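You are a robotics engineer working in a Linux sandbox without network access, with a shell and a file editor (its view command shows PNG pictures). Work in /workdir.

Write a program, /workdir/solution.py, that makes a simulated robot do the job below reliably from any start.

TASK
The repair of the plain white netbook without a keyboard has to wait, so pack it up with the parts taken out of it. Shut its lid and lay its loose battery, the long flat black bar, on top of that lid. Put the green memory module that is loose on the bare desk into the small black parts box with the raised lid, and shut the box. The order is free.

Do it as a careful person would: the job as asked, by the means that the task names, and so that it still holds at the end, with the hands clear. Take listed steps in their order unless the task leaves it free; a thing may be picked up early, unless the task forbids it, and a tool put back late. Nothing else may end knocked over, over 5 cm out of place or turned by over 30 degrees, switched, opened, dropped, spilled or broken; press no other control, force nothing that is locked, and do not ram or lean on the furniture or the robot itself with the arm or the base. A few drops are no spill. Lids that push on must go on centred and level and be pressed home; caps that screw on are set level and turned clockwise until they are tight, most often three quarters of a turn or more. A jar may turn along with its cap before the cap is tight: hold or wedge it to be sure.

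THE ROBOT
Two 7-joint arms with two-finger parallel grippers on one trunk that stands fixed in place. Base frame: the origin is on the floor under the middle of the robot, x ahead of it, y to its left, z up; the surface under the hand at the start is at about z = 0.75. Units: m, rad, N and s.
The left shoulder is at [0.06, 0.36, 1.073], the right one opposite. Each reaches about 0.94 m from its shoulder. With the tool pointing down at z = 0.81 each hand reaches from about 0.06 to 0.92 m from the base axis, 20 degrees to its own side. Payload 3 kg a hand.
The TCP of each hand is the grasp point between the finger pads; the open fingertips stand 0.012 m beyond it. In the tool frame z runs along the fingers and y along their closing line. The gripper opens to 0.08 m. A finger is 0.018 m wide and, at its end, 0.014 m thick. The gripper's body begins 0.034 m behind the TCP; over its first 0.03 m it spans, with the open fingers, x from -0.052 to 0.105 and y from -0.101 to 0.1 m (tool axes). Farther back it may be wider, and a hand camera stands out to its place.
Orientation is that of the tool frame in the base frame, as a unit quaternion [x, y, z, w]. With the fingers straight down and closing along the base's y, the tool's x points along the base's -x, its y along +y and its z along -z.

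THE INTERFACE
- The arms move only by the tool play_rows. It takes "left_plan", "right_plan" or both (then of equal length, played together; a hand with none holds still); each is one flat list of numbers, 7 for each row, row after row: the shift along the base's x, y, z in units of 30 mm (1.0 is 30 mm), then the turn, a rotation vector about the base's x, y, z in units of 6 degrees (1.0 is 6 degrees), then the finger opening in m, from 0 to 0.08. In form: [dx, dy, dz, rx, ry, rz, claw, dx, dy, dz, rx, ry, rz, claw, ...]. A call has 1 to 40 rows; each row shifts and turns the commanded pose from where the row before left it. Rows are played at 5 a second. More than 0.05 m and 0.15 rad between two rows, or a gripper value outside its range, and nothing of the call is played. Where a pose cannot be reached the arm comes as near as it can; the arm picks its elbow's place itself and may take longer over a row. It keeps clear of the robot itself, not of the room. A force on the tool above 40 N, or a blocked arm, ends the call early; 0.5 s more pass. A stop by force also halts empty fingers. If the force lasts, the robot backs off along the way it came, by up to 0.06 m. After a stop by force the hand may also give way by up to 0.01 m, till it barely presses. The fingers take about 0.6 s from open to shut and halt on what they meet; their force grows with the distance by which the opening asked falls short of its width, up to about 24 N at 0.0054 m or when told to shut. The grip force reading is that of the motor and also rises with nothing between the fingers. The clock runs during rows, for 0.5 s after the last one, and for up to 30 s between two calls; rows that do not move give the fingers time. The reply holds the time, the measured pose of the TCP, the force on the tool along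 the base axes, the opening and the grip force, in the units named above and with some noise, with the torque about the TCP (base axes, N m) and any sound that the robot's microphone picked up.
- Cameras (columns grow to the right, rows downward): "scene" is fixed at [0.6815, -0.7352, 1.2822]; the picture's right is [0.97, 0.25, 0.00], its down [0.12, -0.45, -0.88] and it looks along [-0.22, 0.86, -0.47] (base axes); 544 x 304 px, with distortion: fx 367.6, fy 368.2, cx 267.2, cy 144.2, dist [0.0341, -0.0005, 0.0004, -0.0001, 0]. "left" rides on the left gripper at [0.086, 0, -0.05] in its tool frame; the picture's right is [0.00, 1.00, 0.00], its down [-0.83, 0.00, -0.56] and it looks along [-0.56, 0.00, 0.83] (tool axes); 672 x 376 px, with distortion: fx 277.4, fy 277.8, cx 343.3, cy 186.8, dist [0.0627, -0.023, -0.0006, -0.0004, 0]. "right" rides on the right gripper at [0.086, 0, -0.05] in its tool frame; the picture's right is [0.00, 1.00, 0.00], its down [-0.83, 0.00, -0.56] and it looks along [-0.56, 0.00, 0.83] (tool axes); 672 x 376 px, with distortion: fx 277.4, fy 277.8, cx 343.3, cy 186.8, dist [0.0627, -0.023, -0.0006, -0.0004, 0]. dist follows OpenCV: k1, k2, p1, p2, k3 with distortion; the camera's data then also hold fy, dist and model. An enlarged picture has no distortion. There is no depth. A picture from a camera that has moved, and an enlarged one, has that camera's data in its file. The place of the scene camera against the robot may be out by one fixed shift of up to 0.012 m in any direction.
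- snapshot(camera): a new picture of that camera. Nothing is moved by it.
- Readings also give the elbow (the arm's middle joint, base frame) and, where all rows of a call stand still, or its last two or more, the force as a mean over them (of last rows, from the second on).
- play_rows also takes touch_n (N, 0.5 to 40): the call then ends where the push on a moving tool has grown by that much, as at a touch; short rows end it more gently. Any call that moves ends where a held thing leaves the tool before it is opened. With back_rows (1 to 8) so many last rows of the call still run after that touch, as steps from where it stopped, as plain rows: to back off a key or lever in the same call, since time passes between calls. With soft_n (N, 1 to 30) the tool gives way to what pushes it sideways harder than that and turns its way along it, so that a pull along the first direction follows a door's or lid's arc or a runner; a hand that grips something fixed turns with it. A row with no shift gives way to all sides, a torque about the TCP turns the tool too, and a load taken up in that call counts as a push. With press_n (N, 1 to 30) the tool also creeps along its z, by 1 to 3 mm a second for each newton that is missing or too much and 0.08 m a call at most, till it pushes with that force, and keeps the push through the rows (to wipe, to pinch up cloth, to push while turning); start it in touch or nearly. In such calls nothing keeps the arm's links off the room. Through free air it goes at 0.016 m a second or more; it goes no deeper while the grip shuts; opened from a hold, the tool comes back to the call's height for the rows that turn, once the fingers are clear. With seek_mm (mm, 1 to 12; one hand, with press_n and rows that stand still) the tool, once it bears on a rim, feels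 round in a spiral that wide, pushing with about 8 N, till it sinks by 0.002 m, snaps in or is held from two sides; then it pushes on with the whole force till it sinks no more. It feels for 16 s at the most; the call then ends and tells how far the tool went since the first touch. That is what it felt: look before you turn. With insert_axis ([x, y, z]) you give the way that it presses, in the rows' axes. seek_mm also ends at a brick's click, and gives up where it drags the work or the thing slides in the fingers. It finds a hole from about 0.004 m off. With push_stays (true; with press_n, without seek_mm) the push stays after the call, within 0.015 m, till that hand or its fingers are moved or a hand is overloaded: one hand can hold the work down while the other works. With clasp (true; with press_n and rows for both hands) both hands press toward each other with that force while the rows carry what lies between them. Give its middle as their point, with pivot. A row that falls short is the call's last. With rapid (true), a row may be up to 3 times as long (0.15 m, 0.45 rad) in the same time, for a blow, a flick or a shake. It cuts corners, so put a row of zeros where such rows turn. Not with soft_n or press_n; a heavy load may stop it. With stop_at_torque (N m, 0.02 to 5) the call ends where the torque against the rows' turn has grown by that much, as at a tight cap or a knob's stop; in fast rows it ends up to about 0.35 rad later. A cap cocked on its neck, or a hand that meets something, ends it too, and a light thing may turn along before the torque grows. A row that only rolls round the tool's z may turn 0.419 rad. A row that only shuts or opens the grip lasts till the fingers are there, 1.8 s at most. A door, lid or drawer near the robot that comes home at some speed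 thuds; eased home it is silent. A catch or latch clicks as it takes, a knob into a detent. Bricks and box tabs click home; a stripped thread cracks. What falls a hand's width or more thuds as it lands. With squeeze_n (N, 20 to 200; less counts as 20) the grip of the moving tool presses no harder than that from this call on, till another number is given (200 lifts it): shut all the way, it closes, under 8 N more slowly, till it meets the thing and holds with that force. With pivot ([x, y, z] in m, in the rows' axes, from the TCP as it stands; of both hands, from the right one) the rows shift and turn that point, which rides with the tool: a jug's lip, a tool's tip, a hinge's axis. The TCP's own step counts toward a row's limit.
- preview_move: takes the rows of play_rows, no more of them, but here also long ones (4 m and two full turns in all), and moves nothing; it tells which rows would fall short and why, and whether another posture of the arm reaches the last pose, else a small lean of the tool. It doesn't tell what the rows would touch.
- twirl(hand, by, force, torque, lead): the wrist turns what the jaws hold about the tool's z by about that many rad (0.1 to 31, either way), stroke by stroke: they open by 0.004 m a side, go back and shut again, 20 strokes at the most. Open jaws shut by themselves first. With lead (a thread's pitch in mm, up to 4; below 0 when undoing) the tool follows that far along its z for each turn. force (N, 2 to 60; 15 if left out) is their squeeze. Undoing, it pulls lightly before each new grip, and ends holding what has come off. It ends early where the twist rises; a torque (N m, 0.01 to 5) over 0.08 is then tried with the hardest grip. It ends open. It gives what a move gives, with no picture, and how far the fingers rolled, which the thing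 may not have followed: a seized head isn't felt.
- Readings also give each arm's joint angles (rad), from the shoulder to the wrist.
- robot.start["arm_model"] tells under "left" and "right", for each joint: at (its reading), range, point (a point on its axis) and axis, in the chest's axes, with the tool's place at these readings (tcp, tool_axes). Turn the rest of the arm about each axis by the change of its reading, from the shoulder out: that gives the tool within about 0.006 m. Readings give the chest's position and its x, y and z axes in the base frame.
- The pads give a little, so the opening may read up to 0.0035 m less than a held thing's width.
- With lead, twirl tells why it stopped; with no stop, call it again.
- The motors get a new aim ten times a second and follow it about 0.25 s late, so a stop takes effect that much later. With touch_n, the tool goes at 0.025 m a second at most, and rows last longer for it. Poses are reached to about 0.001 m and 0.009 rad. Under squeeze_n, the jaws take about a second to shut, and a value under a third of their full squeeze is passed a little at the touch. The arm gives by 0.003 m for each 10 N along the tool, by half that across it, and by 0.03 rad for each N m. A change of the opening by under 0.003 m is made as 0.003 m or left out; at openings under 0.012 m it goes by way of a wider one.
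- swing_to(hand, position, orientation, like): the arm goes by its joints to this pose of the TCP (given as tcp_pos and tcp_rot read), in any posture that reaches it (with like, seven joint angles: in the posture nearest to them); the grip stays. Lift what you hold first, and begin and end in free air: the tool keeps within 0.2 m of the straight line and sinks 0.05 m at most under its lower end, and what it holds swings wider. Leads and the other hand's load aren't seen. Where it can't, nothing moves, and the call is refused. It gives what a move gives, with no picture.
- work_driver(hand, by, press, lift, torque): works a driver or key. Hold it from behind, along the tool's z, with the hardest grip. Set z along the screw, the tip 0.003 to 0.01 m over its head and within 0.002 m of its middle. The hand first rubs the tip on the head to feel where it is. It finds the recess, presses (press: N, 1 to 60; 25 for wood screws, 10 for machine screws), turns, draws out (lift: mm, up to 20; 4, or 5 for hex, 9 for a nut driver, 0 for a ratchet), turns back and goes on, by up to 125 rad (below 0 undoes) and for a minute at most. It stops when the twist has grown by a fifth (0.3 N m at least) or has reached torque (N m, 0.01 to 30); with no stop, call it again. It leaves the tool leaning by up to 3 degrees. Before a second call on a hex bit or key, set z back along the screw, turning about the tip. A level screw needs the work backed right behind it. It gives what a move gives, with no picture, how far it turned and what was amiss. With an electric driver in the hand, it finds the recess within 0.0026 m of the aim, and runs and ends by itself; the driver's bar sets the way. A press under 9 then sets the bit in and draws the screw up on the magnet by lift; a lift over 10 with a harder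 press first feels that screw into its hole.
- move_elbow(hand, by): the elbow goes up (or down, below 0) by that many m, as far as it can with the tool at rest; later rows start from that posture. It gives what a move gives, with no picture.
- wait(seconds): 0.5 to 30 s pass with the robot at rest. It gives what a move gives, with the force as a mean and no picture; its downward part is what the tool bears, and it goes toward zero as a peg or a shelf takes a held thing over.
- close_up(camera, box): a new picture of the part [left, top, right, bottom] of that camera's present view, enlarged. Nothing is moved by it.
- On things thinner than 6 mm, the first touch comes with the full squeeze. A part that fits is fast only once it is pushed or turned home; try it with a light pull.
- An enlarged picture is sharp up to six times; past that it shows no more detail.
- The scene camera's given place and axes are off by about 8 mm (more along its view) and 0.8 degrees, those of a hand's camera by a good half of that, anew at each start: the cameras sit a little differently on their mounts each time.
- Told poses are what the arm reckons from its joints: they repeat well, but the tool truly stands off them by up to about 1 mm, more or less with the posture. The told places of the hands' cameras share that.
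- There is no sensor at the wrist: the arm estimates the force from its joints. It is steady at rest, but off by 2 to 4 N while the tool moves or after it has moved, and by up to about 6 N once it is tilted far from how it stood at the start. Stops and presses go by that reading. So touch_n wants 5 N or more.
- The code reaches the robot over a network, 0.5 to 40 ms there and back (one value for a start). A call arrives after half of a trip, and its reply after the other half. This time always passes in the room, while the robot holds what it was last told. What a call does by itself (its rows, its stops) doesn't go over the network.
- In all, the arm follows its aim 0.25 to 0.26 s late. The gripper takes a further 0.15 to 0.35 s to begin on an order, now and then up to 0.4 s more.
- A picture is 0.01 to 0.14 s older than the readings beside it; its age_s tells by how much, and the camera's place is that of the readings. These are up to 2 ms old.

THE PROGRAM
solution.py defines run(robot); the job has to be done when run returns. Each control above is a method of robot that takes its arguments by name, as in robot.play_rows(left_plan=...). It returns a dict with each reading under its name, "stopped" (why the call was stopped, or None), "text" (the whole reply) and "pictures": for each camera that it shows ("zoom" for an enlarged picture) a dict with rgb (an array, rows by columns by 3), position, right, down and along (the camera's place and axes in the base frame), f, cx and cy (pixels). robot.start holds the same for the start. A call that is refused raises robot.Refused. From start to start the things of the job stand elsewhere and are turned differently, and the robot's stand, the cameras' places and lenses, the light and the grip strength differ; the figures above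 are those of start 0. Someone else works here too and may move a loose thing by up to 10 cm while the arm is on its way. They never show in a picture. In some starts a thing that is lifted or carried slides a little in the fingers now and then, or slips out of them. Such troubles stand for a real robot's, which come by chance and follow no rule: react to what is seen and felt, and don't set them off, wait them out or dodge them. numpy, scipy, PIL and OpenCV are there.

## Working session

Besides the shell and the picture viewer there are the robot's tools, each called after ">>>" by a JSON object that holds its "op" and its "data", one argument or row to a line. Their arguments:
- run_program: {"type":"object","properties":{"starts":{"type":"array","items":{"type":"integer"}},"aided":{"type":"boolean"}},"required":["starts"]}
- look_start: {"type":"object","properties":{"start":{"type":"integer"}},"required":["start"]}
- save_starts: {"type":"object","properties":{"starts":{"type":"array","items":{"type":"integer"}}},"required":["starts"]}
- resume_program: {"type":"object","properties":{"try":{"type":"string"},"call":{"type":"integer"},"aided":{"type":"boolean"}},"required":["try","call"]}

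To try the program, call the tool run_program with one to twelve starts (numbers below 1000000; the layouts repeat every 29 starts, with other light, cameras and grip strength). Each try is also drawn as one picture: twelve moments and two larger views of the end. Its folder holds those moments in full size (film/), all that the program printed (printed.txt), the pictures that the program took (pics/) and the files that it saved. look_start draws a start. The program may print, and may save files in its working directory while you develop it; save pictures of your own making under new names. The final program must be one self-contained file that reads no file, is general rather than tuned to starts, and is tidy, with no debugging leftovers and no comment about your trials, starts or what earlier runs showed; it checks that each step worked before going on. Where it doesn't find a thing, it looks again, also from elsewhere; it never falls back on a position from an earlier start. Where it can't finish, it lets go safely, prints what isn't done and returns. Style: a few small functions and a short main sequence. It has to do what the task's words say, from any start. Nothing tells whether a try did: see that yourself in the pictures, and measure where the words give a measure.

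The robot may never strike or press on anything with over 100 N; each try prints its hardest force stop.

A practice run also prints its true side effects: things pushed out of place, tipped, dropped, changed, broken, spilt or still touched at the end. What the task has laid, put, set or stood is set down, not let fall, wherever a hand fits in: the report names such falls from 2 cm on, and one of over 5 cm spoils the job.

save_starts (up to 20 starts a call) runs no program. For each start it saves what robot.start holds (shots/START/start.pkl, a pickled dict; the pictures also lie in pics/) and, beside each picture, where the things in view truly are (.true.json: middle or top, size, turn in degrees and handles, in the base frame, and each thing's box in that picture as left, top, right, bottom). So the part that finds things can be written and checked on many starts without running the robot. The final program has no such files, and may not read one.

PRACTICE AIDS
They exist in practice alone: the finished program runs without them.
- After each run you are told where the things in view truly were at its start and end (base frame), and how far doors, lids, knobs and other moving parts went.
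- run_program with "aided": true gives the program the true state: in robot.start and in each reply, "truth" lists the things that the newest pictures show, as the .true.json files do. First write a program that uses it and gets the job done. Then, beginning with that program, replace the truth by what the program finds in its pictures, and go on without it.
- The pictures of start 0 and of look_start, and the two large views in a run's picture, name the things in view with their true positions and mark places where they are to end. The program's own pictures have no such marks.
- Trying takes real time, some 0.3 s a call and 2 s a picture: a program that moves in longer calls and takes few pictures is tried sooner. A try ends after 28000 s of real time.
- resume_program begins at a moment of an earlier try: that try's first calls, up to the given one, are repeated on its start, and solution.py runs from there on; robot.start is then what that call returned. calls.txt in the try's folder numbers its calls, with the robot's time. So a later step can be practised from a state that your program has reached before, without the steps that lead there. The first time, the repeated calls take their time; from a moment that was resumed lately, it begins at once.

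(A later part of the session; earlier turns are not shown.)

View /workdir/view/sc0.png

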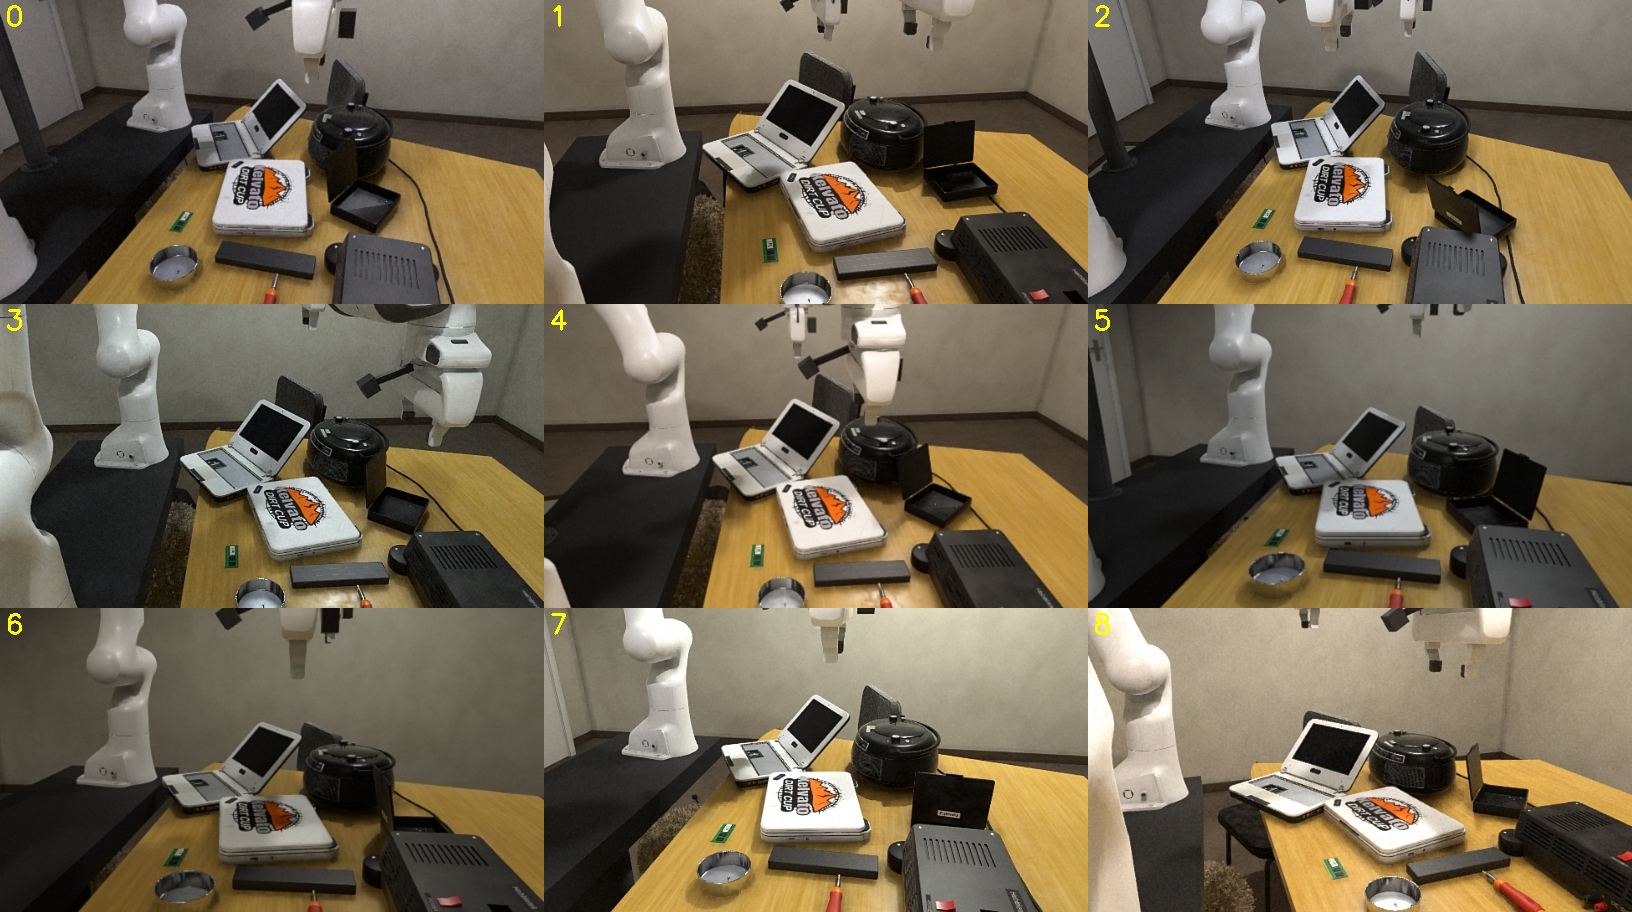

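View /workdir/view/sc1.png

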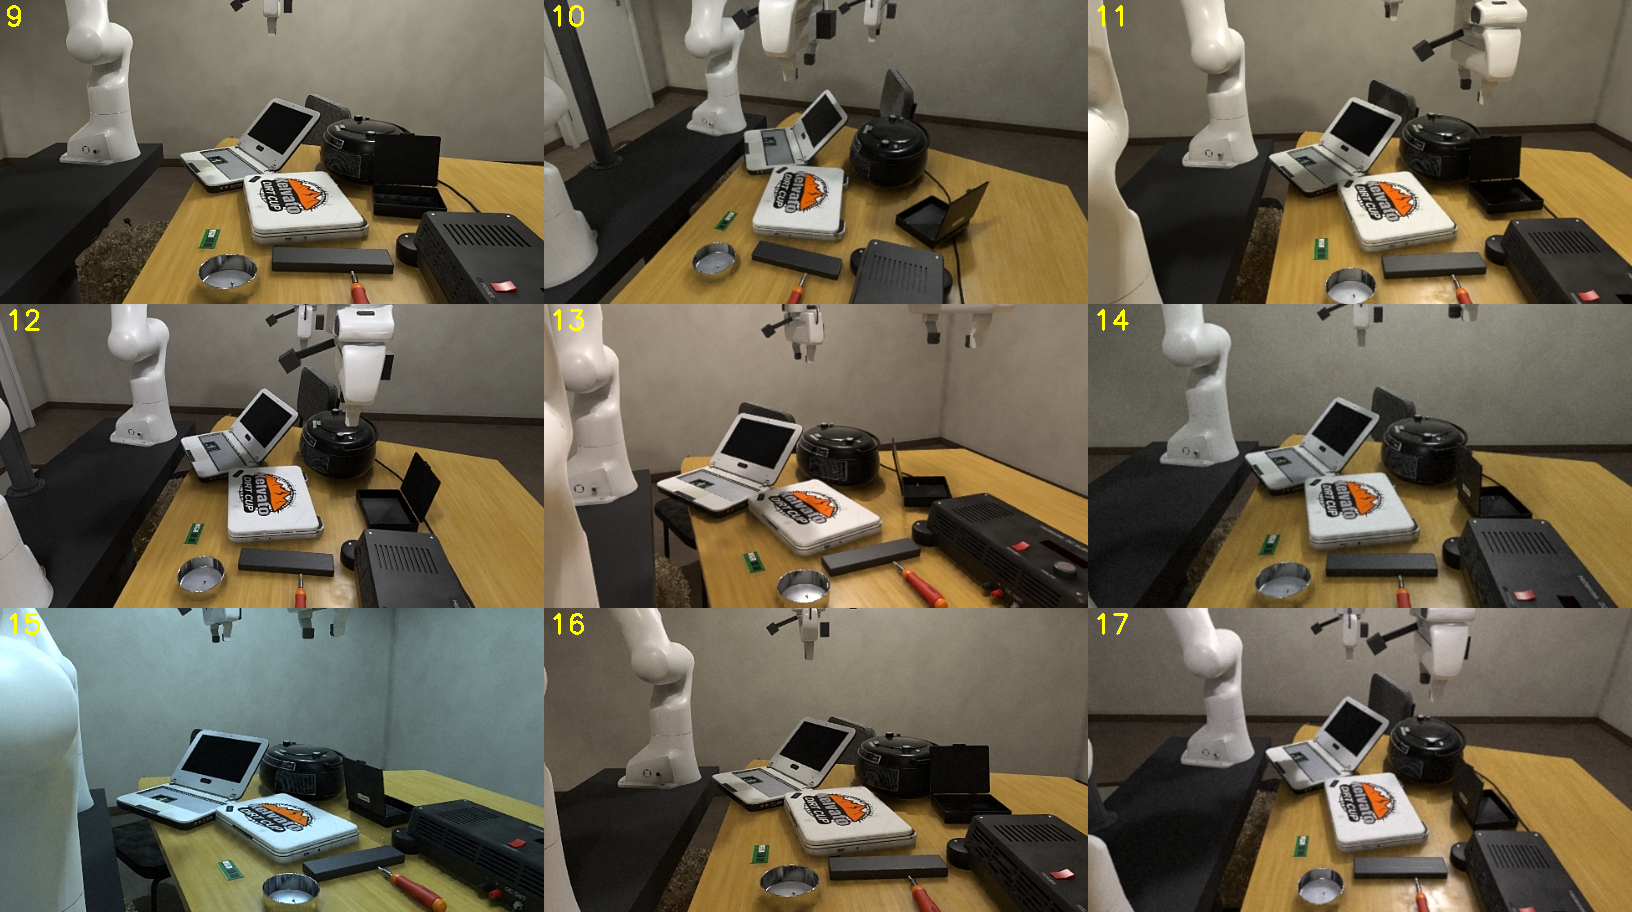

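View /workdir/view/sc2.png

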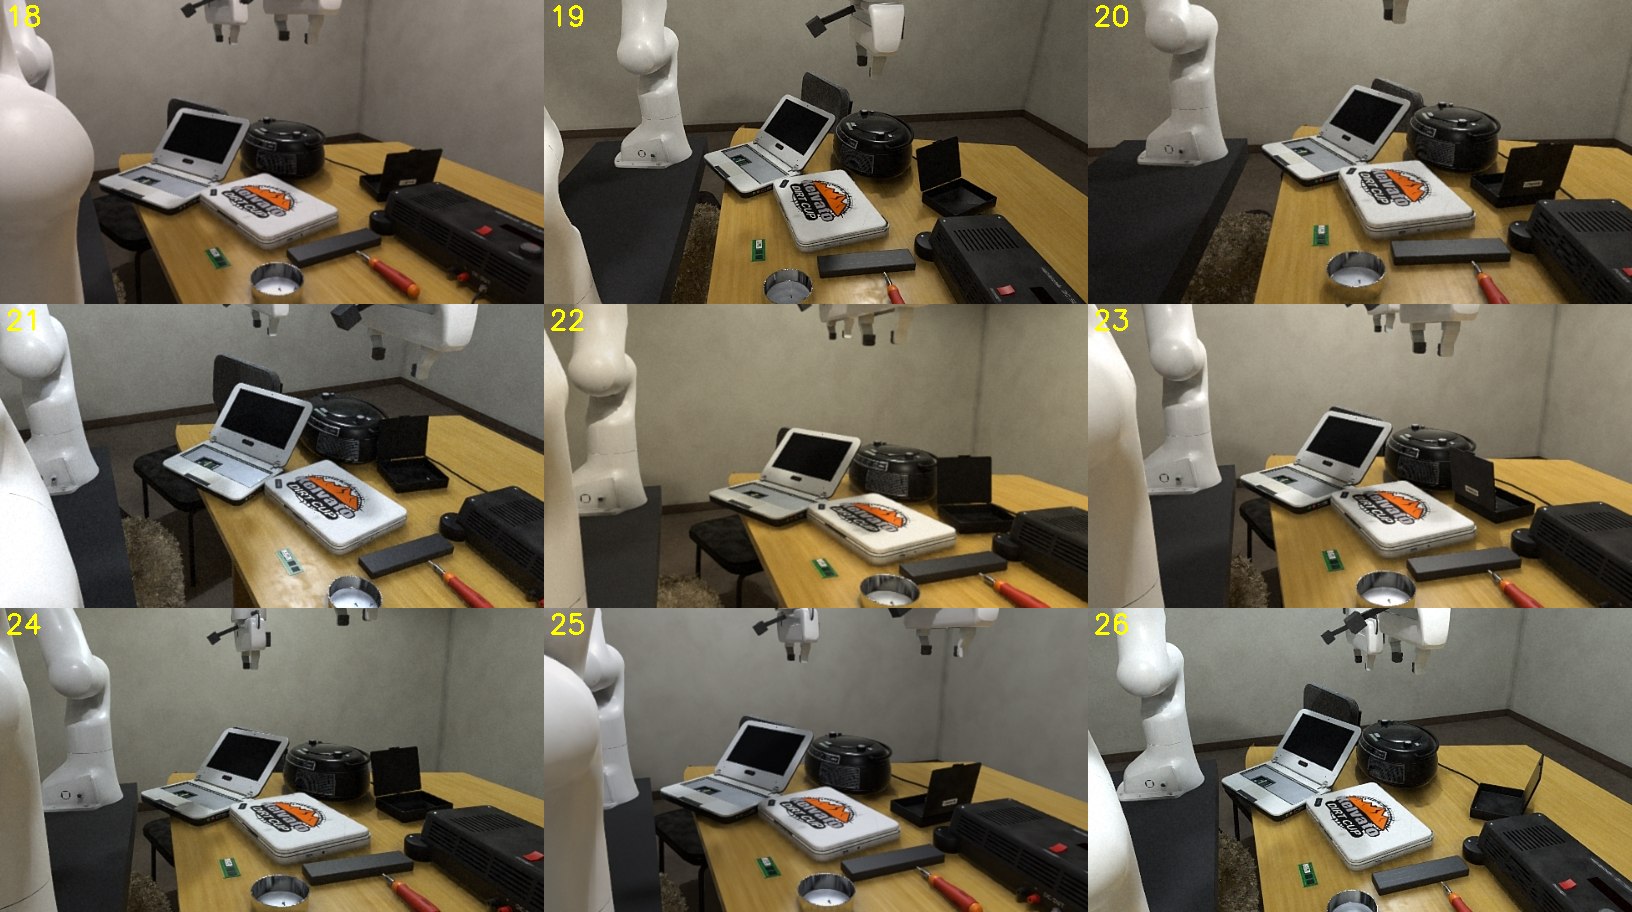

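>>> {"op": "look_start", "data": {
  "start": 1
}}

```text
t: 0.0
left_tcp_pos: [0.5129, 0.2981, 1.0842]
left_tcp_rot: [0.001, 1.0, 0.0, 0.0]
left_force: [0.0, 0.0, 0.0]
left_torque: [0.0, 0.0, 0.0]
left_opening: 0.08
left_gripper_force: 0.0
left_joint angles: [0.047, -0.283, 0.082, 2.342, 0.026, 1.08, 0.113]
left_elbow: [0.0509, 0.3539, 1.399]
right_tcp_pos: [0.5726, -0.1526, 1.1783]
right_tcp_rot: [0.0, 1.0, 0.0, 0.0]
right_force: [0.0, 0.0, 0.0]
right_torque: [0.0, 0.0, 0.0]
right_opening: 0.08
right_gripper_force: 0.0
right_joint angles: [0.295, -0.033, 0.087, 1.831, 0.003, 1.344, 0.382]
right_elbow: [0.1269, -0.332, 1.3918]
chest position: [0.0, 0.0001, 1.0729]
chest axes: [[1.0, 0.0, 0.0], [0.0, 1.0, 0.0], [0.0, 0.0, 1.0]]
pictures: runs/003_start1/pics/000_scene.png, runs/003_start1/pics/000_right.png, runs/003_start1/pics/000_left.png
```

```bash
cd /workdir; cat > dev/base0.py <<'E'
import numpy as np, cv2, pickle, time
from scipy.spatial.transform import Rotation as Rot
DOWN=np.diag([-1.,1,-1])
def rz(d): return Rot.from_euler('z',d,degrees=True).as_matrix()
def ry(d): return Rot.from_euler('y',d,degrees=True).as_matrix()
def rx(d): return Rot.from_euler('x',d,degrees=True).as_matrix()
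def ori(yaw=0,pitch=0):
    "pitch>0: fingers point outward (away from the camera side)"
    return rz(yaw)@ry(-pitch)@DOWN
class Bot:
    def __init__(s,robot):
        s.r=robot; s.last=robot.start; s.claw={h:robot.start[h+'_opening'] for h in('left','right')}
        s.claw={h:min(.08,max(0,v)) for h,v in s.claw.items()}; s.n=0
    def pose(s,h): return np.array(s.last[h+'_tcp_pos']),Rot.from_quat(s.last[h+'_tcp_rot']).as_matrix()
    def path(s,h,poses,claw=None,step=.04,turn=.13,hold=0,**kw):
        if claw is not None: s.claw[h]=claw
        p,R=s.pose(h); rows=[]
        for q,Q in poses:
            q=np.array(q,float); Q=R if Q is None else Q
            w=Rot.from_matrix(Q@R.T).as_rotvec()
            n=max(1,int(np.ceil(max(np.linalg.norm(q-p)/step,np.linalg.norm(w)/turn))))
            rows+=[[*((q-p)/n/.03),*(np.degrees(w)/n/6),s.claw[h]]]*n
            p,R=q,Q
        rows+=[[0]*6+[s.claw[h]]]*hold
        for i in range(0,len(rows),40):
            s.last=s.r.play_rows(**{h+'_plan':[float(v) for r in rows[i:i+40] for v in r]},**kw)
            if s.last['stopped']: break
        L=s.last
        print(h,'t',L['t'],'to',np.round(p,4),'at',L[h+'_tcp_pos'],'F',L[h+'_force'],'open',L[h+'_opening'],L[h+'_gripper_force'],'stop',L['stopped'],'pics',list(L.get('pictures',{})))
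        return L
    def move(s,h,p,R=None,**kw): return s.path(h,[(p,R)],**kw)
    def snap(s,c,box=None):
        r=s.r.snapshot(camera=c) if box is None else s.r.close_up(camera=c,box=box)
        pickle.dump(r,open(f'p{s.n:02d}.pkl','wb')); s.n+=1
        return r
def truth(r,T):
    t=r.get('truth') or []
    if isinstance(t,dict): t=t.get('things',[])
    for x in t: T[x['name']]=x
    return T
E
cat dev/base0.py > solution.py; cat >> solution.py <<'E'
def run(robot):
    b=Bot(robot)
    print(type(robot.start.get('truth')), str(robot.start.get('truth'))[:300])
    r=b.move('right',[.42,-.15,1.12],ori(0,-25)); print(r['text']); print(r.keys())
    r=b.snap('right'); print(r['text']); print(r.keys())
    b.move('right',[.33,-.15,.86],ori(0,-10)); b.snap('right')
    r=b.snap('right',[236,50,436,200]); print(r['text'], {k:(v.shape if k=='rgb' else v) for k,v in r['pictures']['zoom'].items()})
    b.move('right',[.45,-.15,1.05],ori(0,0))
    b.move('right',[.72,-.03,1.02],ori(0,-10)); b.snap('right'); b.snap('right',[200,20,480,220])
    b.move('right',[.74,-.06,.95],ori(60,0)); b.snap('right'); b.snap('right',[200,0,480,200])
    b.move('left',[.36,.22,1.12],ori(29,-25)); b.snap('left')
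    b.move('left',[.28,.18,1.0],ori(29,0)); b.snap('left')
    b.snap('scene',[170,60,340,190]); b.snap('scene',[300,0,470,230])
    print(robot.preview_move(right_plan=[6,0,-5,0,0,0,.08])['text'])
    print(robot.preview_move(right_plan=[-2,0,0,0,0,0,.08]))
E
```

```text
(no output)
```

>>> {"op": "run_program", "data": {
  "starts": [0],
  "aided": true
}}

```text
start 0: the program ran to its end; ended at 13 s after 20 calls; force stops 0; side effects: none; picture: runs/004_start0/film.png
truly, at the start (base frame, m): plain netbook lid middle [0.448, 0.272, 0.843], turned to 134.3 degrees (shut 0.0, open 115.0); netbook battery middle [0.55, -0.225, 0.759], turned 0.0 degrees; plain netbook middle [0.32, 0.202, 0.761], turned -61.0 degrees; memory module middle [0.34, -0.15, 0.752], turned -90.0 degrees; parts box middle [0.734, -0.015, 0.765], turned 65.0 degrees; parts box lid middle [0.674, 0.013, 0.835], turned to 100.0 degrees (shut 0.0, open 105.0); volume dial middle [0.678, 0.322, 0.869], turned to 60.0 degrees (shut 0.0, open 240.0); mode switch middle [0.705, 0.329, 0.866], slid to 0.0 (shut 0.0, open 0.018); disc lid middle [0.689, 0.232, 0.865], turned to -0.0 degrees (shut 0.0, open 80.0); wire loop middle [0.688, -0.158, 0.752], turned -90.0 degrees; power supply switch middle [0.721, -0.397, 0.837], turned to -12.0 degrees (shut -12.0, open 12.0); cross bit middle [0.58, -0.265, 0.758], turned -90.0 degrees; tuning dial middle [0.678, 0.142, 0.869], turned to 60.0 degrees (shut 0.0, open 240.0); stickered netbook lid middle [0.498, -0.032, 0.782], turned to -0.0 degrees (shut 0.0, open 115.0); stickered netbook top cover middle [0.493, -0.033, 0.765], turned -80.0 degrees; play button middle [0.706, 0.144, 0.863], slid to -0.0 (shut 0.0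, open 0.002)
truly, at the end (base frame, m): plain netbook lid middle [0.448, 0.272, 0.843], turned to 134.3 degrees (shut 0.0, open 115.0); netbook battery middle [0.55, -0.225, 0.759], turned 0.0 degrees; plain netbook middle [0.32, 0.202, 0.761], turned -61.0 degrees; memory module middle [0.34, -0.15, 0.752], turned -90.0 degrees; parts box middle [0.734, -0.015, 0.765], turned 65.0 degrees; parts box lid middle [0.674, 0.013, 0.835], turned to 100.0 degrees (shut 0.0, open 105.0); tuning dial middle [0.678, 0.142, 0.869], turned to 60.0 degrees (shut 0.0, open 240.0); plain netbook top cover middle [0.315, 0.199, 0.765], turned -61.0 degrees; plain netbook left touchpad button middle [0.235, 0.178, 0.775], slid to -0.0 (shut 0.0, open 0.001); plain netbook right touchpad button middle [0.254, 0.143, 0.775], slid to -0.0 (shut 0.0, open 0.001); plain netbook power button middle [0.428, 0.139, 0.776], slid to -0.0 (shut 0.0, open 0.001); stickered netbook lid middle [0.498, -0.032, 0.782], turned to -0.0 degrees (shut 0.0, open 115.0); stickered netbook top cover middle [0.493, -0.033, 0.765], turned -80.0 degrees; disc lid middle [0.689, 0.232, 0.865], turned to -0.0 degrees (shut 0.0, open 80.0); carrying handle middle [0.754, 0.232, 0.85], turned to -0.0 degrees (shut 0.0, open 90.0); stickered netbook middle [0.505, -0.031, 0.762], turned -80.0 degrees
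truly, parts that move: plain netbook lid turns from 0 (shut) to 115 (open) degrees: 134.3 at the start, 134.3 to 134.3 on the way, 134.3 at the end; parts box lid turns from 0 (shut) to 105 (open) degrees: 100 at the start, 100 to 100 on the way, 100 at the end; volume dial turns from 0 (shut) to 240 (open) degrees: 60 at the start, 60 to 60 on the way, 60 at the end; mode switch slides from 0 (shut) to 18 (open) mm: 0 at the start, 0 to 0 on the way, 0 at the end; disc lid turns from 0 (shut) to 80 (open) degrees: -0 at the start, -0 to -0 on the way, -0 at the end; power supply switch turns from -12 (shut) to 12 (open) degrees: -12 at the start, -12 to -12 on the way, -12 at the end; tuning dial turns from 0 (shut) to 240 (open) degrees: 60 at the start, 60 to 60 on the way, 60 at the end; stickered netbook lid turns from 0 (shut) to 115 (open) degrees: -0 at the start, -0 to -0 on the way, -0 at the end
.266, 0.184, 0.022], 'yaw': -61.0, 'tilt': 0, 'foot_top_z': [0.75, 0.772]}, {'name': 'memory module', 'centre': [0.34, -0.15, 0.752], 'size': [0.068, 0.03, 0.003], 'yaw': -90.0, 'tilt': 0, 'foot_top_z': [0.75, 0.753]}, {'name': 'parts box', 'centre': [0.734, -0.015, 0.765], 'size': [0.136, 0.11, 0.03], 'yaw': 65.0, 'tilt': 0, 'foot_top_z': [0.75, 0.78]}, {'name': 'parts box lid', 'centre': [0.674, 0.013, 0.835], 'handles': [[0.665, 0.017, 0.892]], 'moves': 'turns', 'axis': [-0.43, -0.9, 0.0], 'pivot': [0.684, 0.008, 0.781], 'now': 100.0, 'shut_open': [0.0, 105.0]}, {'name': 'tuning dial', 'centre': [0.678, 0.142, 0.869], 'handles': [[0.678, 0.142, 0.87]], 'moves': 'turns', 'axis': [0.0, 0.0, -1.0], 'pivot': [0.678, 0.142, 0.862], 'now': 60.0, 'shut_open': [0.0, 240.0]}, {'name': 'plain netbook top cover', 'centre': [0.315, 0.199, 0.765], 'size': [0.266, 0.174, 0.021],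 'yaw': -61.0, 'tilt': 0, 'foot_top_z': [0.755, 0.776]}, {'name': 'plain netbook left touchpad button', 'centre': [0.235, 0.178, 0.775], 'handles': [[0.235, 0.178, 0.776]], 'moves': 'slides', 'axis': [0.0, 0.0, -1.0], 'now': -0.0, 'shut_open': [0.0, 0.001]}, {'name': 'plain netbook right touchpad button', 'centre': [0.254, 0.143, 0.775], 'handles': [[0.254, 0.143, 0.776]], 'moves': 'slides', 'axis': [0.0, 0.0, -1.0], 'now': -0.0, 'shut_open': [0.0, 0.001]}, {'name': 'plain netbook power button', 'centre': [0.428, 0.139, 0.776], 'handles': [[0.428, 0.139, 0.777]], 'moves': 'slides', 'axis': [0.0, 0.0, -1.0], 'now': -0.0, 'shut_open': [0.0, 0.001]}, {'name': 'stickered netbook lid', 'centre': [0.498, -0.032, 0.782], 'handles': [[0.4, -0.05, 0.782]], 'moves': 'turns', 'axis': [-0.18, 0.98, 0.0], 'pivot': [0.591, -0.016, 0.782], 'now': -0.0, 'shut_open': [0.0, 115.0]}, {'name': 'stickered netbook top cover', 'centre': [0.493, -0.033, 0.765], 'size': [0.266, 0.19, 0.021], 'yaw': -80.0, 'tilt': 0, 'foot_top_z': [0.755, 0.776]}, {'name': 'disc lid', 'centre': [0.689, 0.232, 0.865], 'handles': [[0.618, 0.232, 0.866]], 'moves': 'turns', 'axis': [0.0, 1.0, 0.0], 'pivot': [0.756, 0.232, 0.864], 'now': -0.0, 'shut_open': [0.0, 80.0]}, {'name': 'carrying handle', 'centre': [0.754, 0.232, 0.85], 'handles': [[0.791, 0.232, 0.85]], 'moves': 'turns', 'axis': [0.0, -1.0, 0.0], 'pivot': [0.682, 0.232, 0.85], 'now': -0.0, 'shut_open': [0.0, 90.0]}, {'name': 'stickered netbook', 'centre': [0.505, -0.031, 0.762], 'size': [0.266, 0.214, 0.024], 'yaw': -80.0, 'tilt': 0, 'foot_top_z': [0.75, 0.774]}], 'pictures': {}}
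```

```bash
cd /workdir/runs/004_start0; ls . pics film; cat calls.txt | cut -c1-200; cut -c1-400 printed.txt | head -90
```

```text
.:
calls.txt
film
film.png
p00.pkl
p01.pkl
p02.pkl
p03.pkl
p04.pkl
p05.pkl
p06.pkl
p07.pkl
p08.pkl
p09.pkl
p10.pkl
pics
printed.txt
solution.py

film:
00_0s.png
01_0s.png
02_6s.png
03_6s.png
04_6s.png
05_6s.png
06_12s.png
07_12s.png
08_12s.png
09_12s.png
10_13s.png
11_13s.png

pics:
000_left.json
000_left.png
000_right.json
000_right.png
000_scene.json
000_scene.png
002_right.json
002_right.png
004_right.json
004_right.png
005_zoom.json
005_zoom.png
009_right.json
009_right.png
010_zoom.json
010_zoom.png
012_right.json
012_right.png
013_zoom.json
013_zoom.png
016_left.json
016_left.png
018_left.json
018_left.png
019_zoom.json
019_zoom.png
020_zoom.json
020_zoom.png
1 1.8 s play_rows
2 1.9 s snapshot
3 3.8 s play_rows
4 3.8 s snapshot
5 3.8 s close_up
6 5.5 s play_rows
7 7.7 s play_rows
8 7.7 s snapshot
9 7.7 s close_up
10 10.0 s play_rows
11 10.0 s snapshot
12 10.0 s close_up
13 11.8 s play_rows
14 11.8 s snapshot
15 13.1 s play_rows
16 13.1 s snapshot
17 13.1 s close_up
18 13.1 s close_up
19 13.2 s preview_move
20 13.2 s preview_move
<class 'list'> [{'name': 'plain netbook lid', 'centre': [0.448, 0.272, 0.843], 'handles': [[0.504, 0.303, 0.909]], 'moves': 'turns', 'axis': [-0.48, 0.88, 0.0], 'pivot': [0.395, 0.243, 0.782], 'now': 134.3, 'shut_open': [0.0, 115.0]}, {'name': 'netbook battery', 'centre': [0.55, -0.225, 0.759], 'size': [0.188, 0.0
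right t 1.8 to [ 0.42 -0.15  1.12] at [0.4199, -0.1497, 1.1199] F [1.8, -1.0, 0.3] open 0.0801 0.1 stop None pics []
t: 1.8
left_tcp_pos: [0.4944, 0.3167, 1.1537]
left_tcp_rot: [0.0, 1.0, 0.0, 0.0]
left_force: [0.5, -0.2, -0.7]
left_torque: [-0.02, -0.01, 0.03]
left_opening: 0.0801
left_gripper_force: 0.0
left_joint angles: [0.038, -0.387, 0.054, 2.26, 0.021, 1.267, 0.08]
left_elbow: [0.017, 0.357, 1.3971]
right_tcp_pos: [0.4199, -0.1497, 1.1199]
right_tcp_rot: [-0.001, 0.976, 0.001, -0.216]
right_force: [1.8, -1.0, 0.3]
right_torque: [0.12, 0.18, -0.07]
right_opening: 0.0801
right_gripper_force: 0.1
right_joint angles: [0.293, -0.185, 0.134, 2.11, 0.201, 1.613, 0.387]
right_elbow: [0.0778, -0.343, 1.3989]
right joints allow a turn about the tool's z of: [1.745, -4.014]
chest position: [0.0, -0.0, 1.073]
chest axes: [[1.0, 0.0, 0.0], [0.0, 1.0, 0.0], [0.0, 0.0, 1.0]]
dict_keys(['stopped', 'text', 't', 'left_tcp_pos', 'left_tcp_rot', 'left_force', 'left_torque', 'left_opening', 'left_gripper_force', 'left_joint angles', 'left_elbow', 'right_tcp_pos', 'right_tcp_rot', 'right_force', 'right_torque', 'right_opening', 'right_gripper_force', 'right_joint angles', 'right_elbow', "right joints allow a turn about the tool's z of", 'chest position', 'chest axes', 'truth
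taken
dict_keys(['stopped', 'text', 'taken', 'truth', 'pictures'])
right t 3.8 to [ 0.33 -0.15  0.86] at [0.3306, -0.1497, 0.8605] F [-0.1, 1.3, 1.3] open 0.0801 0.0 stop None pics []
2.55 times; it has an f, cx and cy of its own {'position': array([ 0.2541, -0.1503,  0.9259]), 'right': array([ 7.0e-04,  1.0e+00, -1.3e-03]), 'down': array([ 9.144e-01, -2.000e-04,  4.048e-01]), 'along': array([ 0.4048, -0.0014, -0.9144]), 'f': 708.3, 'cx': 354.1, 'cy': 343.9, 'age_s': 0.123, 'rgb': (378, 672, 3)}
right t 5.5 to [ 0.45 -0.15  1.05] at [0.4506, -0.1501, 1.0501] F [1.5, 0.9, 0.7] open 0.0801 0.0 stop None pics []
right t 7.7 to [ 0.72 -0.03  1.02] at [0.7195, -0.0304, 1.0198] F [-0.8, -2.1, 2.4] open 0.0801 0.0 stop None pics []
right t 10.0 to [ 0.74 -0.06  0.95] at [0.7403, -0.0596, 0.9492] F [-1.7, 0.2, 1.8] open 0.0801 0.0 stop None pics []
left t 11.8 to [0.36 0.22 1.12] at [0.3596, 0.2199, 1.1204] F [2.2, 2.4, -2.2] open 0.0801 0.0 stop None pics []
left t 13.1 to [0.28 0.18 1.  ] at [0.2807, 0.1803, 1.0] F [2.7, -1.0, -0.3] open 0.0801 0.1 stop None pics []
right hand would fall short: row 1 (row 1: the arm is stretched; short by 0.145 m and 0.0 rad; no clear posture reaches the last pose from here)
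{'stopped': None, 'text': 'every row is in reach', 'every row is in reach': '', 'truth': [{'name': 'plain netbook lid', 'centre': [0.448, 0.272, 0.843], 'handles': [[0.504, 0.303, 0.909]], 'moves': 'turns', 'axis': [-0.48, 0.88, 0.0], 'pivot': [0.395, 0.243, 0.782], 'now': 134.3, 'shut_open': [0.0, 115.0]}, {'name': 'netbook battery', 'centre': [0.55, -0.225, 0.759], 'size': [0.188, 0.046, 0.018],
```

```bash
cd /workdir; cat > dev/mont.py <<'E'
import sys,cv2,numpy as np,os
def mont(files,out,cols=2,w=672,h=380,gamma=1.0):
    ims=[]
    for f in files:
        im=cv2.imread(f) if isinstance(f,str) else f
        s=min(w/im.shape[1],h/im.shape[0]); im=cv2.resize(im,None,fx=s,fy=s,interpolation=cv2.INTER_AREA if s<1 else cv2.INTER_CUBIC)
        if gamma!=1: im=(255*(im/255.)**gamma).astype(np.uint8)
        c=np.zeros((h,w,3),np.uint8); c[:im.shape[0],:im.shape[1]]=im[:h,:w]
        if isinstance(f,str): cv2.putText(c,os.path.basename(f)[:-4],(3,14),0,0.5,(0,255,255),1)
        ims.append(c)
    while len(ims)%cols: ims.append(np.zeros((h,w,3),np.uint8))
    cv2.imwrite(out,np.vstack([np.hstack(ims[i:i+cols]) for i in range(0,len(ims),cols)]))
if __name__=='__main__':
    mont(sys.argv[3:],sys.argv[1],int(sys.argv[2]),gamma=float(os.environ.get('G',1)),w=int(os.environ.get('W',672)),h=int(os.environ.get('H',380)))
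E
P=runs/004_start0/pics; python3 dev/mont.py view/a.png 2 $P/002*.png $P/004*.png $P/005*.png $P/009*.png $P/010*.png $P/012*.png;  python3 dev/mont.py view/b.png 2 $P/013*.png $P/016*.png $P/018*.png $P/019*.png
```

```text
(no output)
```

View /workdir/view/a.png

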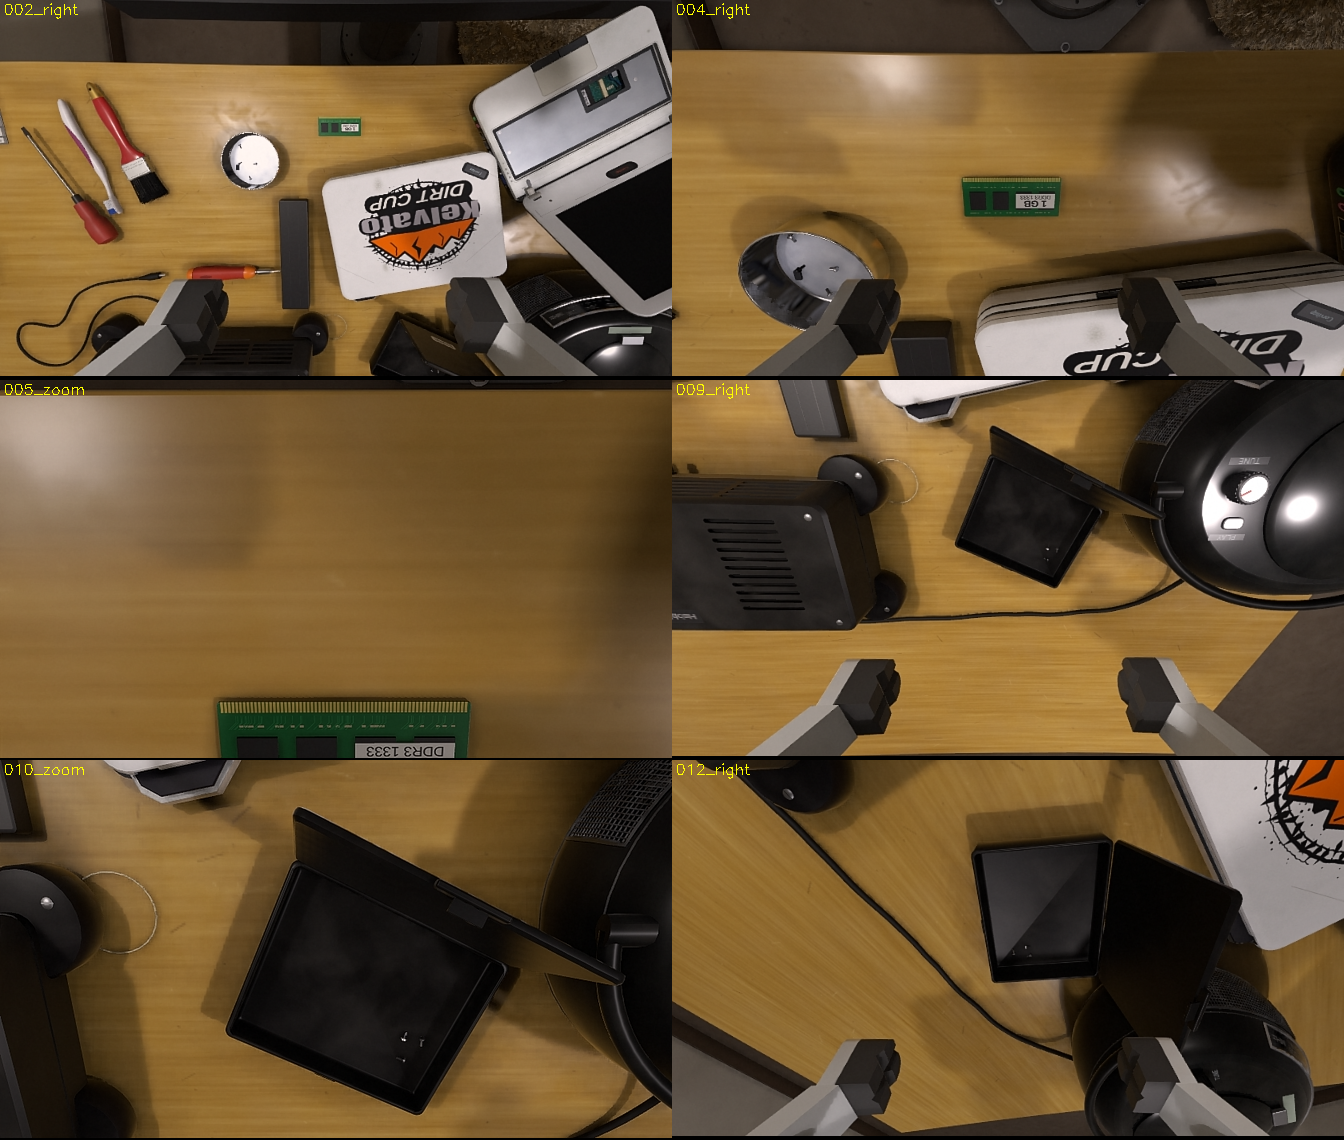

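View /workdir/view/b.png

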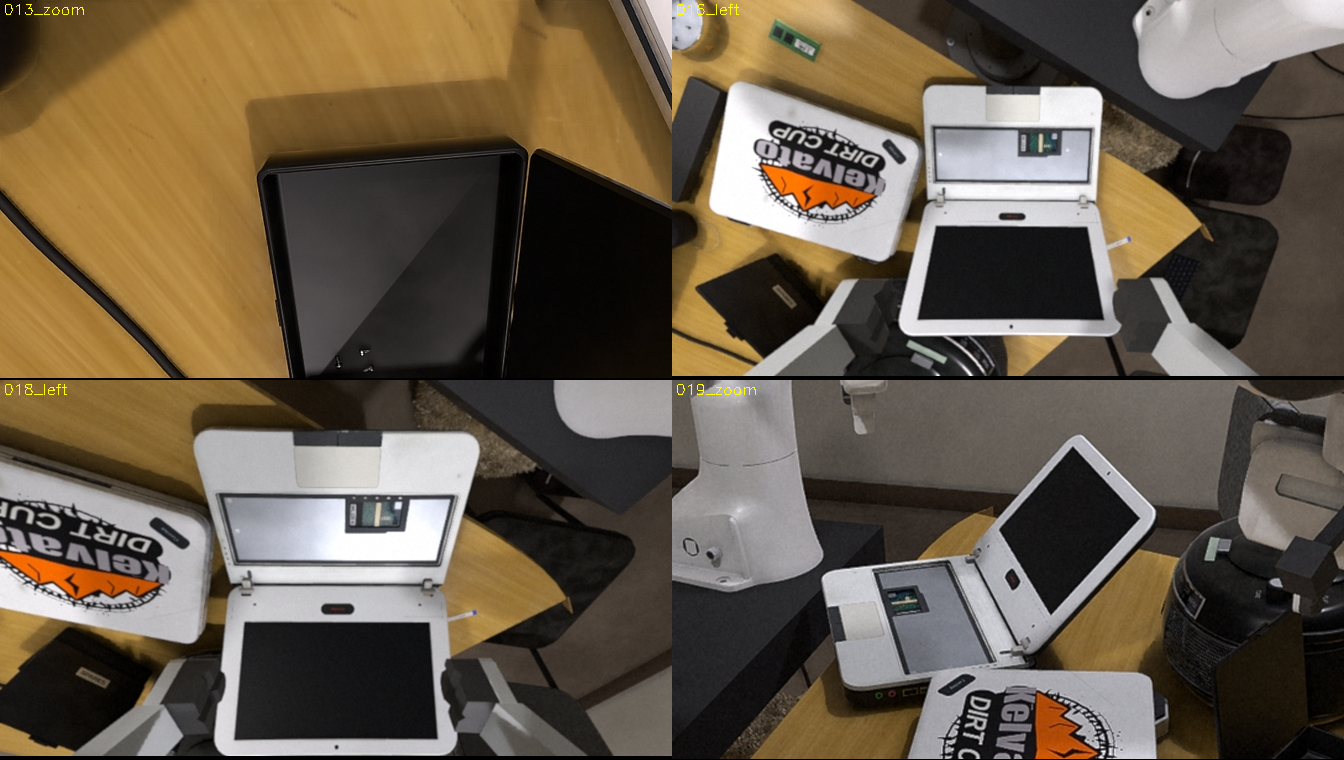

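```bash
cd /workdir; cat dev/base0.py > solution.py; cat >> solution.py <<'E'
def run(robot):
    b=Bot(robot); T=truth(robot.start,{})
    def show(*names):
        truth(b.last,T)
        for n in names:
            t=T[n]; print('   ',n,t['centre'],t.get('now'),t.get('yaw'),t.get('tilt'),t.get('foot_top_z'))
    # hand pictures
    b.move('right',[.55,-.3,1.0],ori(0)); b.snap('scene'); 
    b.move('right',[.5,-.15,.9],ori(10),claw=.03); b.snap('scene',[130,0,400,240])
    b.move('right',[.5,-.15,.9],ori(100),claw=.03); b.snap('scene',[130,0,400,240]);  b.snap('scene',[200,150,330,240])
    b.move('right',[.45,-.25,1.05],ori(0),claw=.08)
    L=T['plain netbook lid']; piv=np.array(L['pivot']); yaw=T['plain netbook']['yaw']+90
    u=rz(yaw)[:,0]; Z=np.array([0,0,1.])
    def tcp(th,r=.187):
        a=np.radians(th); d=-u*np.cos(a)+Z*np.sin(a); n=u*np.sin(a)+Z*np.cos(a)
        if th>=90: return piv+d*r+n*.006+u*.009+Z*(.012-.022)
        return piv+d*.165+n*.006+u*.009+Z*.012
    R=ori(yaw)
    p0=tcp(134.3)+u*.02
    b.move('left',p0+Z*.1,R,claw=.04); b.move('left',p0,R,touch_n=8); b.snap('scene',[170,40,360,190])
    for a0,a1 in((134,120),(120,100),(100,80),(80,60),(60,40),(40,20),(20,8)):
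        b.path('left',[(tcp(a),R) for a in np.linspace(a0,a1,6)]); show('plain netbook lid','plain netbook')
        if a1 in(100,40): b.snap('scene',[170,40,360,190])
    p=piv-u*.11+Z*.06
    b.move('left',b.pose('left')[0]+Z*.02); b.move('left',p); r=b.move('left',p-Z*.05,touch_n=8); print(r['text'][:200]); show('plain netbook lid','plain netbook')
    b.move('left',p+Z*.02); b.move('left',p+Z*.25,ori(yaw,-25),claw=.08); b.snap('left'); show('plain netbook lid','plain netbook')
    b.move('left',[.4,.55,1.1],ori(0))
    # battery
    c=np.array(T['netbook battery']['centre'])
    b.move('right',[c[0],c[1],.83],ori(0),claw=.07); b.snap('right'); b.move('right',[c[0],c[1],.765],touch_n=8)
    b.path('right',[],claw=0,hold=1); b.move('right',[c[0],c[1],.86],hold=2); show('netbook battery'); b.snap('right')
    g=np.array(T['plain netbook']['centre'])
    b.move('right',[g[0],g[1],.86],ori(119)); b.snap('right'); b.move('right',[g[0],g[1],.79],touch_n=6); show('netbook battery')
    b.path('right',[],claw=.07,hold=1); b.move('right',[g[0],g[1],.9]); show('netbook battery','plain netbook'); b.snap('right')
    # module
    c=np.array(T['memory module']['centre'])
    b.move('right',[c[0],c[1],.85],ori(90),claw=.05);  b.move('right',[c[0],c[1],.78]); b.move('right',[c[0],c[1],.755],touch_n=6)
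    b.path('right',[],hold=3); b.snap('right')
    b.move('right',[c[0],c[1],.7625])
    b.path('right',[],claw=0,hold=1,squeeze_n=20); show('memory module'); b.move('right',[c[0],c[1],.83],hold=2); show('memory module'); b.snap('right');b.snap('scene',[130,130,260,240])
E
```

```text
(no output)
```

>>> {"op": "run_program", "data": {
  "starts": [0],
  "aided": true
}}

```text
start 0: the program ran to its end; ended at 65 s after 49 calls; force stops 0; side effects: open netbook memory is still touched; picture: runs/005_start0/film.png
truly, at the start (base frame, m): plain netbook lid middle [0.448, 0.272, 0.843], turned to 134.3 degrees (shut 0.0, open 115.0); netbook battery middle [0.55, -0.225, 0.759], turned 0.0 degrees; plain netbook middle [0.32, 0.202, 0.761], turned -61.0 degrees; memory module middle [0.34, -0.15, 0.752], turned -90.0 degrees; parts box middle [0.734, -0.015, 0.765], turned 65.0 degrees; parts box lid middle [0.674, 0.013, 0.835], turned to 100.0 degrees (shut 0.0, open 105.0); volume dial middle [0.678, 0.322, 0.869], turned to 60.0 degrees (shut 0.0, open 240.0); mode switch middle [0.705, 0.329, 0.866], slid to 0.0 (shut 0.0, open 0.018); disc lid middle [0.689, 0.232, 0.865], turned to -0.0 degrees (shut 0.0, open 80.0); wire loop middle [0.688, -0.158, 0.752], turned -90.0 degrees; power supply switch middle [0.721, -0.397, 0.837], turned to -12.0 degrees (shut -12.0, open 12.0); cross bit middle [0.58, -0.265, 0.758], turned -90.0 degrees; tuning dial middle [0.678, 0.142, 0.869], turned to 60.0 degrees (shut 0.0, open 240.0); stickered netbook lid middle [0.498, -0.032, 0.782], turned to -0.0 degrees (shut 0.0, open 115.0); stickered netbook top cover middle [0.493, -0.033, 0.765], turned -80.0 degrees; play button middle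 [0.706, 0.144, 0.863], slid to -0.0 (shut 0.0, open 0.002)
truly, at the end (base frame, m): plain netbook lid middle [0.319, 0.201, 0.783], turned to -0.0 degrees (shut 0.0, open 115.0); netbook battery middle [0.319, 0.201, 0.797], turned 119.0 degrees; plain netbook middle [0.319, 0.201, 0.761], turned -61.0 degrees; memory module middle [0.34, -0.149, 0.82], turned -90.0 degrees; parts box middle [0.734, -0.015, 0.765], turned 65.0 degrees; parts box lid middle [0.674, 0.013, 0.835], turned to 100.0 degrees (shut 0.0, open 105.0); stickered netbook right touchpad button middle [0.409, -0.069, 0.775], slid to -0.0 (shut 0.0, open 0.001); stickered netbook left touchpad button middle [0.402, -0.029, 0.775], slid to -0.0 (shut 0.0, open 0.001); screw tin middle [0.393, -0.286, 0.764], turned -90.0 degrees; stickered netbook top cover middle [0.493, -0.033, 0.765], turned -80.0 degrees; stickered netbook lid middle [0.498, -0.032, 0.782], turned to -0.0 degrees (shut 0.0, open 115.0); stickered netbook middle [0.505, -0.031, 0.762], turned -80.0 degrees; precision screwdriver middle [0.58, -0.334, 0.761], turned -90.0 degrees; plain netbook top cover middle [0.314, 0.198, 0.765], turned -61.0 degrees; wire loop middle [0.688, -0.158, 0.752], turned -90.0 degrees; touchpad connector strip middle [0.374, 0.434, 0.75], turned -38.0 degrees
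truly, parts that move: plain netbook lid turns from 0 (shut) to 115 (open) degrees: 134.3 at the start, -0 to 134.3 on the way, -0 at the end; parts box lid turns from 0 (shut) to 105 (open) degrees: 100 at the start, 100 to 100 on the way, 100 at the end; volume dial turns from 0 (shut) to 240 (open) degrees: 60 at the start, 60 to 60 on the way, 60 at the end; mode switch slides from 0 (shut) to 18 (open) mm: 0 at the start, 0 to 0 on the way, 0 at the end; disc lid turns from 0 (shut) to 80 (open) degrees: -0 at the start, -0 to -0 on the way, -0 at the end; power supply switch turns from -12 (shut) to 12 (open) degrees: -12 at the start, -12 to -12 on the way, -12 at the end; tuning dial turns from 0 (shut) to 240 (open) degrees: 60 at the start, 60 to 60 on the way, 60 at the end; stickered netbook lid turns from 0 (shut) to 115 (open) degrees: -0 at the start, -0 to -0 on the way, -0 at the end
5  -0.225  0.83 ] at [0.5496, -0.2252, 0.8302] F [-0.8, 0.4, 1.5] open 0.0699 0.1 stop None pics []
right t 42.6 to [ 0.55  -0.225  0.765] at [0.5501, -0.2247, 0.7646] F [-0.4, -0.3, 0.4] open 0.0699 0.1 stop None pics []
right t 44.2 to [ 0.5501 -0.2247  0.7646] at [0.5498, -0.2249, 0.7645] F [0.8, -0.6, 0.6] open 0.0459 23.8 stop None pics []
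right t 45.7 to [ 0.55  -0.225  0.86 ] at [0.5499, -0.2245, 0.86] F [-1.4, -1.4, -1.1] open 0.0459 23.8 stop None pics []
    netbook battery [0.55, -0.224, 0.855] None 0.0 0 [0.845, 0.864]
right t 49.4 to [0.319 0.201 0.86 ] at [0.3199, 0.201, 0.8595] F [1.6, 0.2, -0.2] open 0.0459 24.2 stop None pics []
right t 52.6 to [0.319 0.201 0.79 ] at [0.3202, 0.2008, 0.8023] F [-0.4, 1.8, -0.2] open 0.0459 24.3 stop stopped in row 2 (right hand): the force on the tool changed by as much as was asked; the commanded pose now lies on the row's line, as far along as the tool got pics []
    netbook battery [0.32, 0.201, 0.797] None 119.0 0 [0.788, 0.806]
right t 53.8 to [0.3202 0.2008 0.8023] at [0.3202, 0.2008, 0.8024] F [-0.6, 1.7, 1.1] open 0.0699 0.1 stop None pics []
right t 54.9 to [0.319 0.201 0.9  ] at [0.3182, 0.2012, 0.8995] F [1.9, -0.3, -0.9] open 0.0699 0.1 stop None pics []
    netbook battery [0.319, 0.201, 0.797] None 119.0 1 [0.786, 0.807]
    plain netbook [0.319, 0.201, 0.761] None -61.0 1 [0.747, 0.775]
right t 57.2 to [ 0.34 -0.15  0.85] at [0.3395, -0.1499, 0.8502] F [0.5, 0.7, -1.7] open 0.05 0.0 stop None pics []
right t 58.2 to [ 0.34 -0.15  0.78] at [0.3405, -0.1495, 0.7806] F [-0.4, 1.7, 2.1] open 0.05 0.1 stop None pics []
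right t 59.8 to [ 0.34  -0.15   0.755] at [0.3403, -0.1495, 0.7622] F [0.2, 0.0, 1.9] open 0.05 0.0 stop stopped in row 1 (right hand): the force on the tool changed by as much as was asked; the commanded pose now lies on the row's line, as far along as the tool got pics []
right t 60.9 to [ 0.3403 -0.1495  0.7622] at [0.3403, -0.1495, 0.7622] F [0.1, 0.7, 0.7] open 0.05 0.0 stop None pics []
right t 61.6 to [ 0.34   -0.15    0.7625] at [0.3393, -0.1507, 0.7623] F [0.3, 1.5, 0.6] open 0.05 0.1 stop None pics []
right t 63.1 to [ 0.3393 -0.1507  0.7623] at [0.3393, -0.1507, 0.7623] F [0.3, 1.5, 0.7] open 0.0299 19.4 stop None pics []
    memory module [0.34, -0.15, 0.752] None -90.0 0 [0.75, 0.753]
right t 64.5 to [ 0.34 -0.15  0.83] at [0.3404, -0.1497, 0.8302] F [-1.1, 2.0, 0.8] open 0.0299 20.1 stop None pics []
    memory module [0.34, -0.149, 0.82] None -90.0 0 [0.818, 0.821]
```

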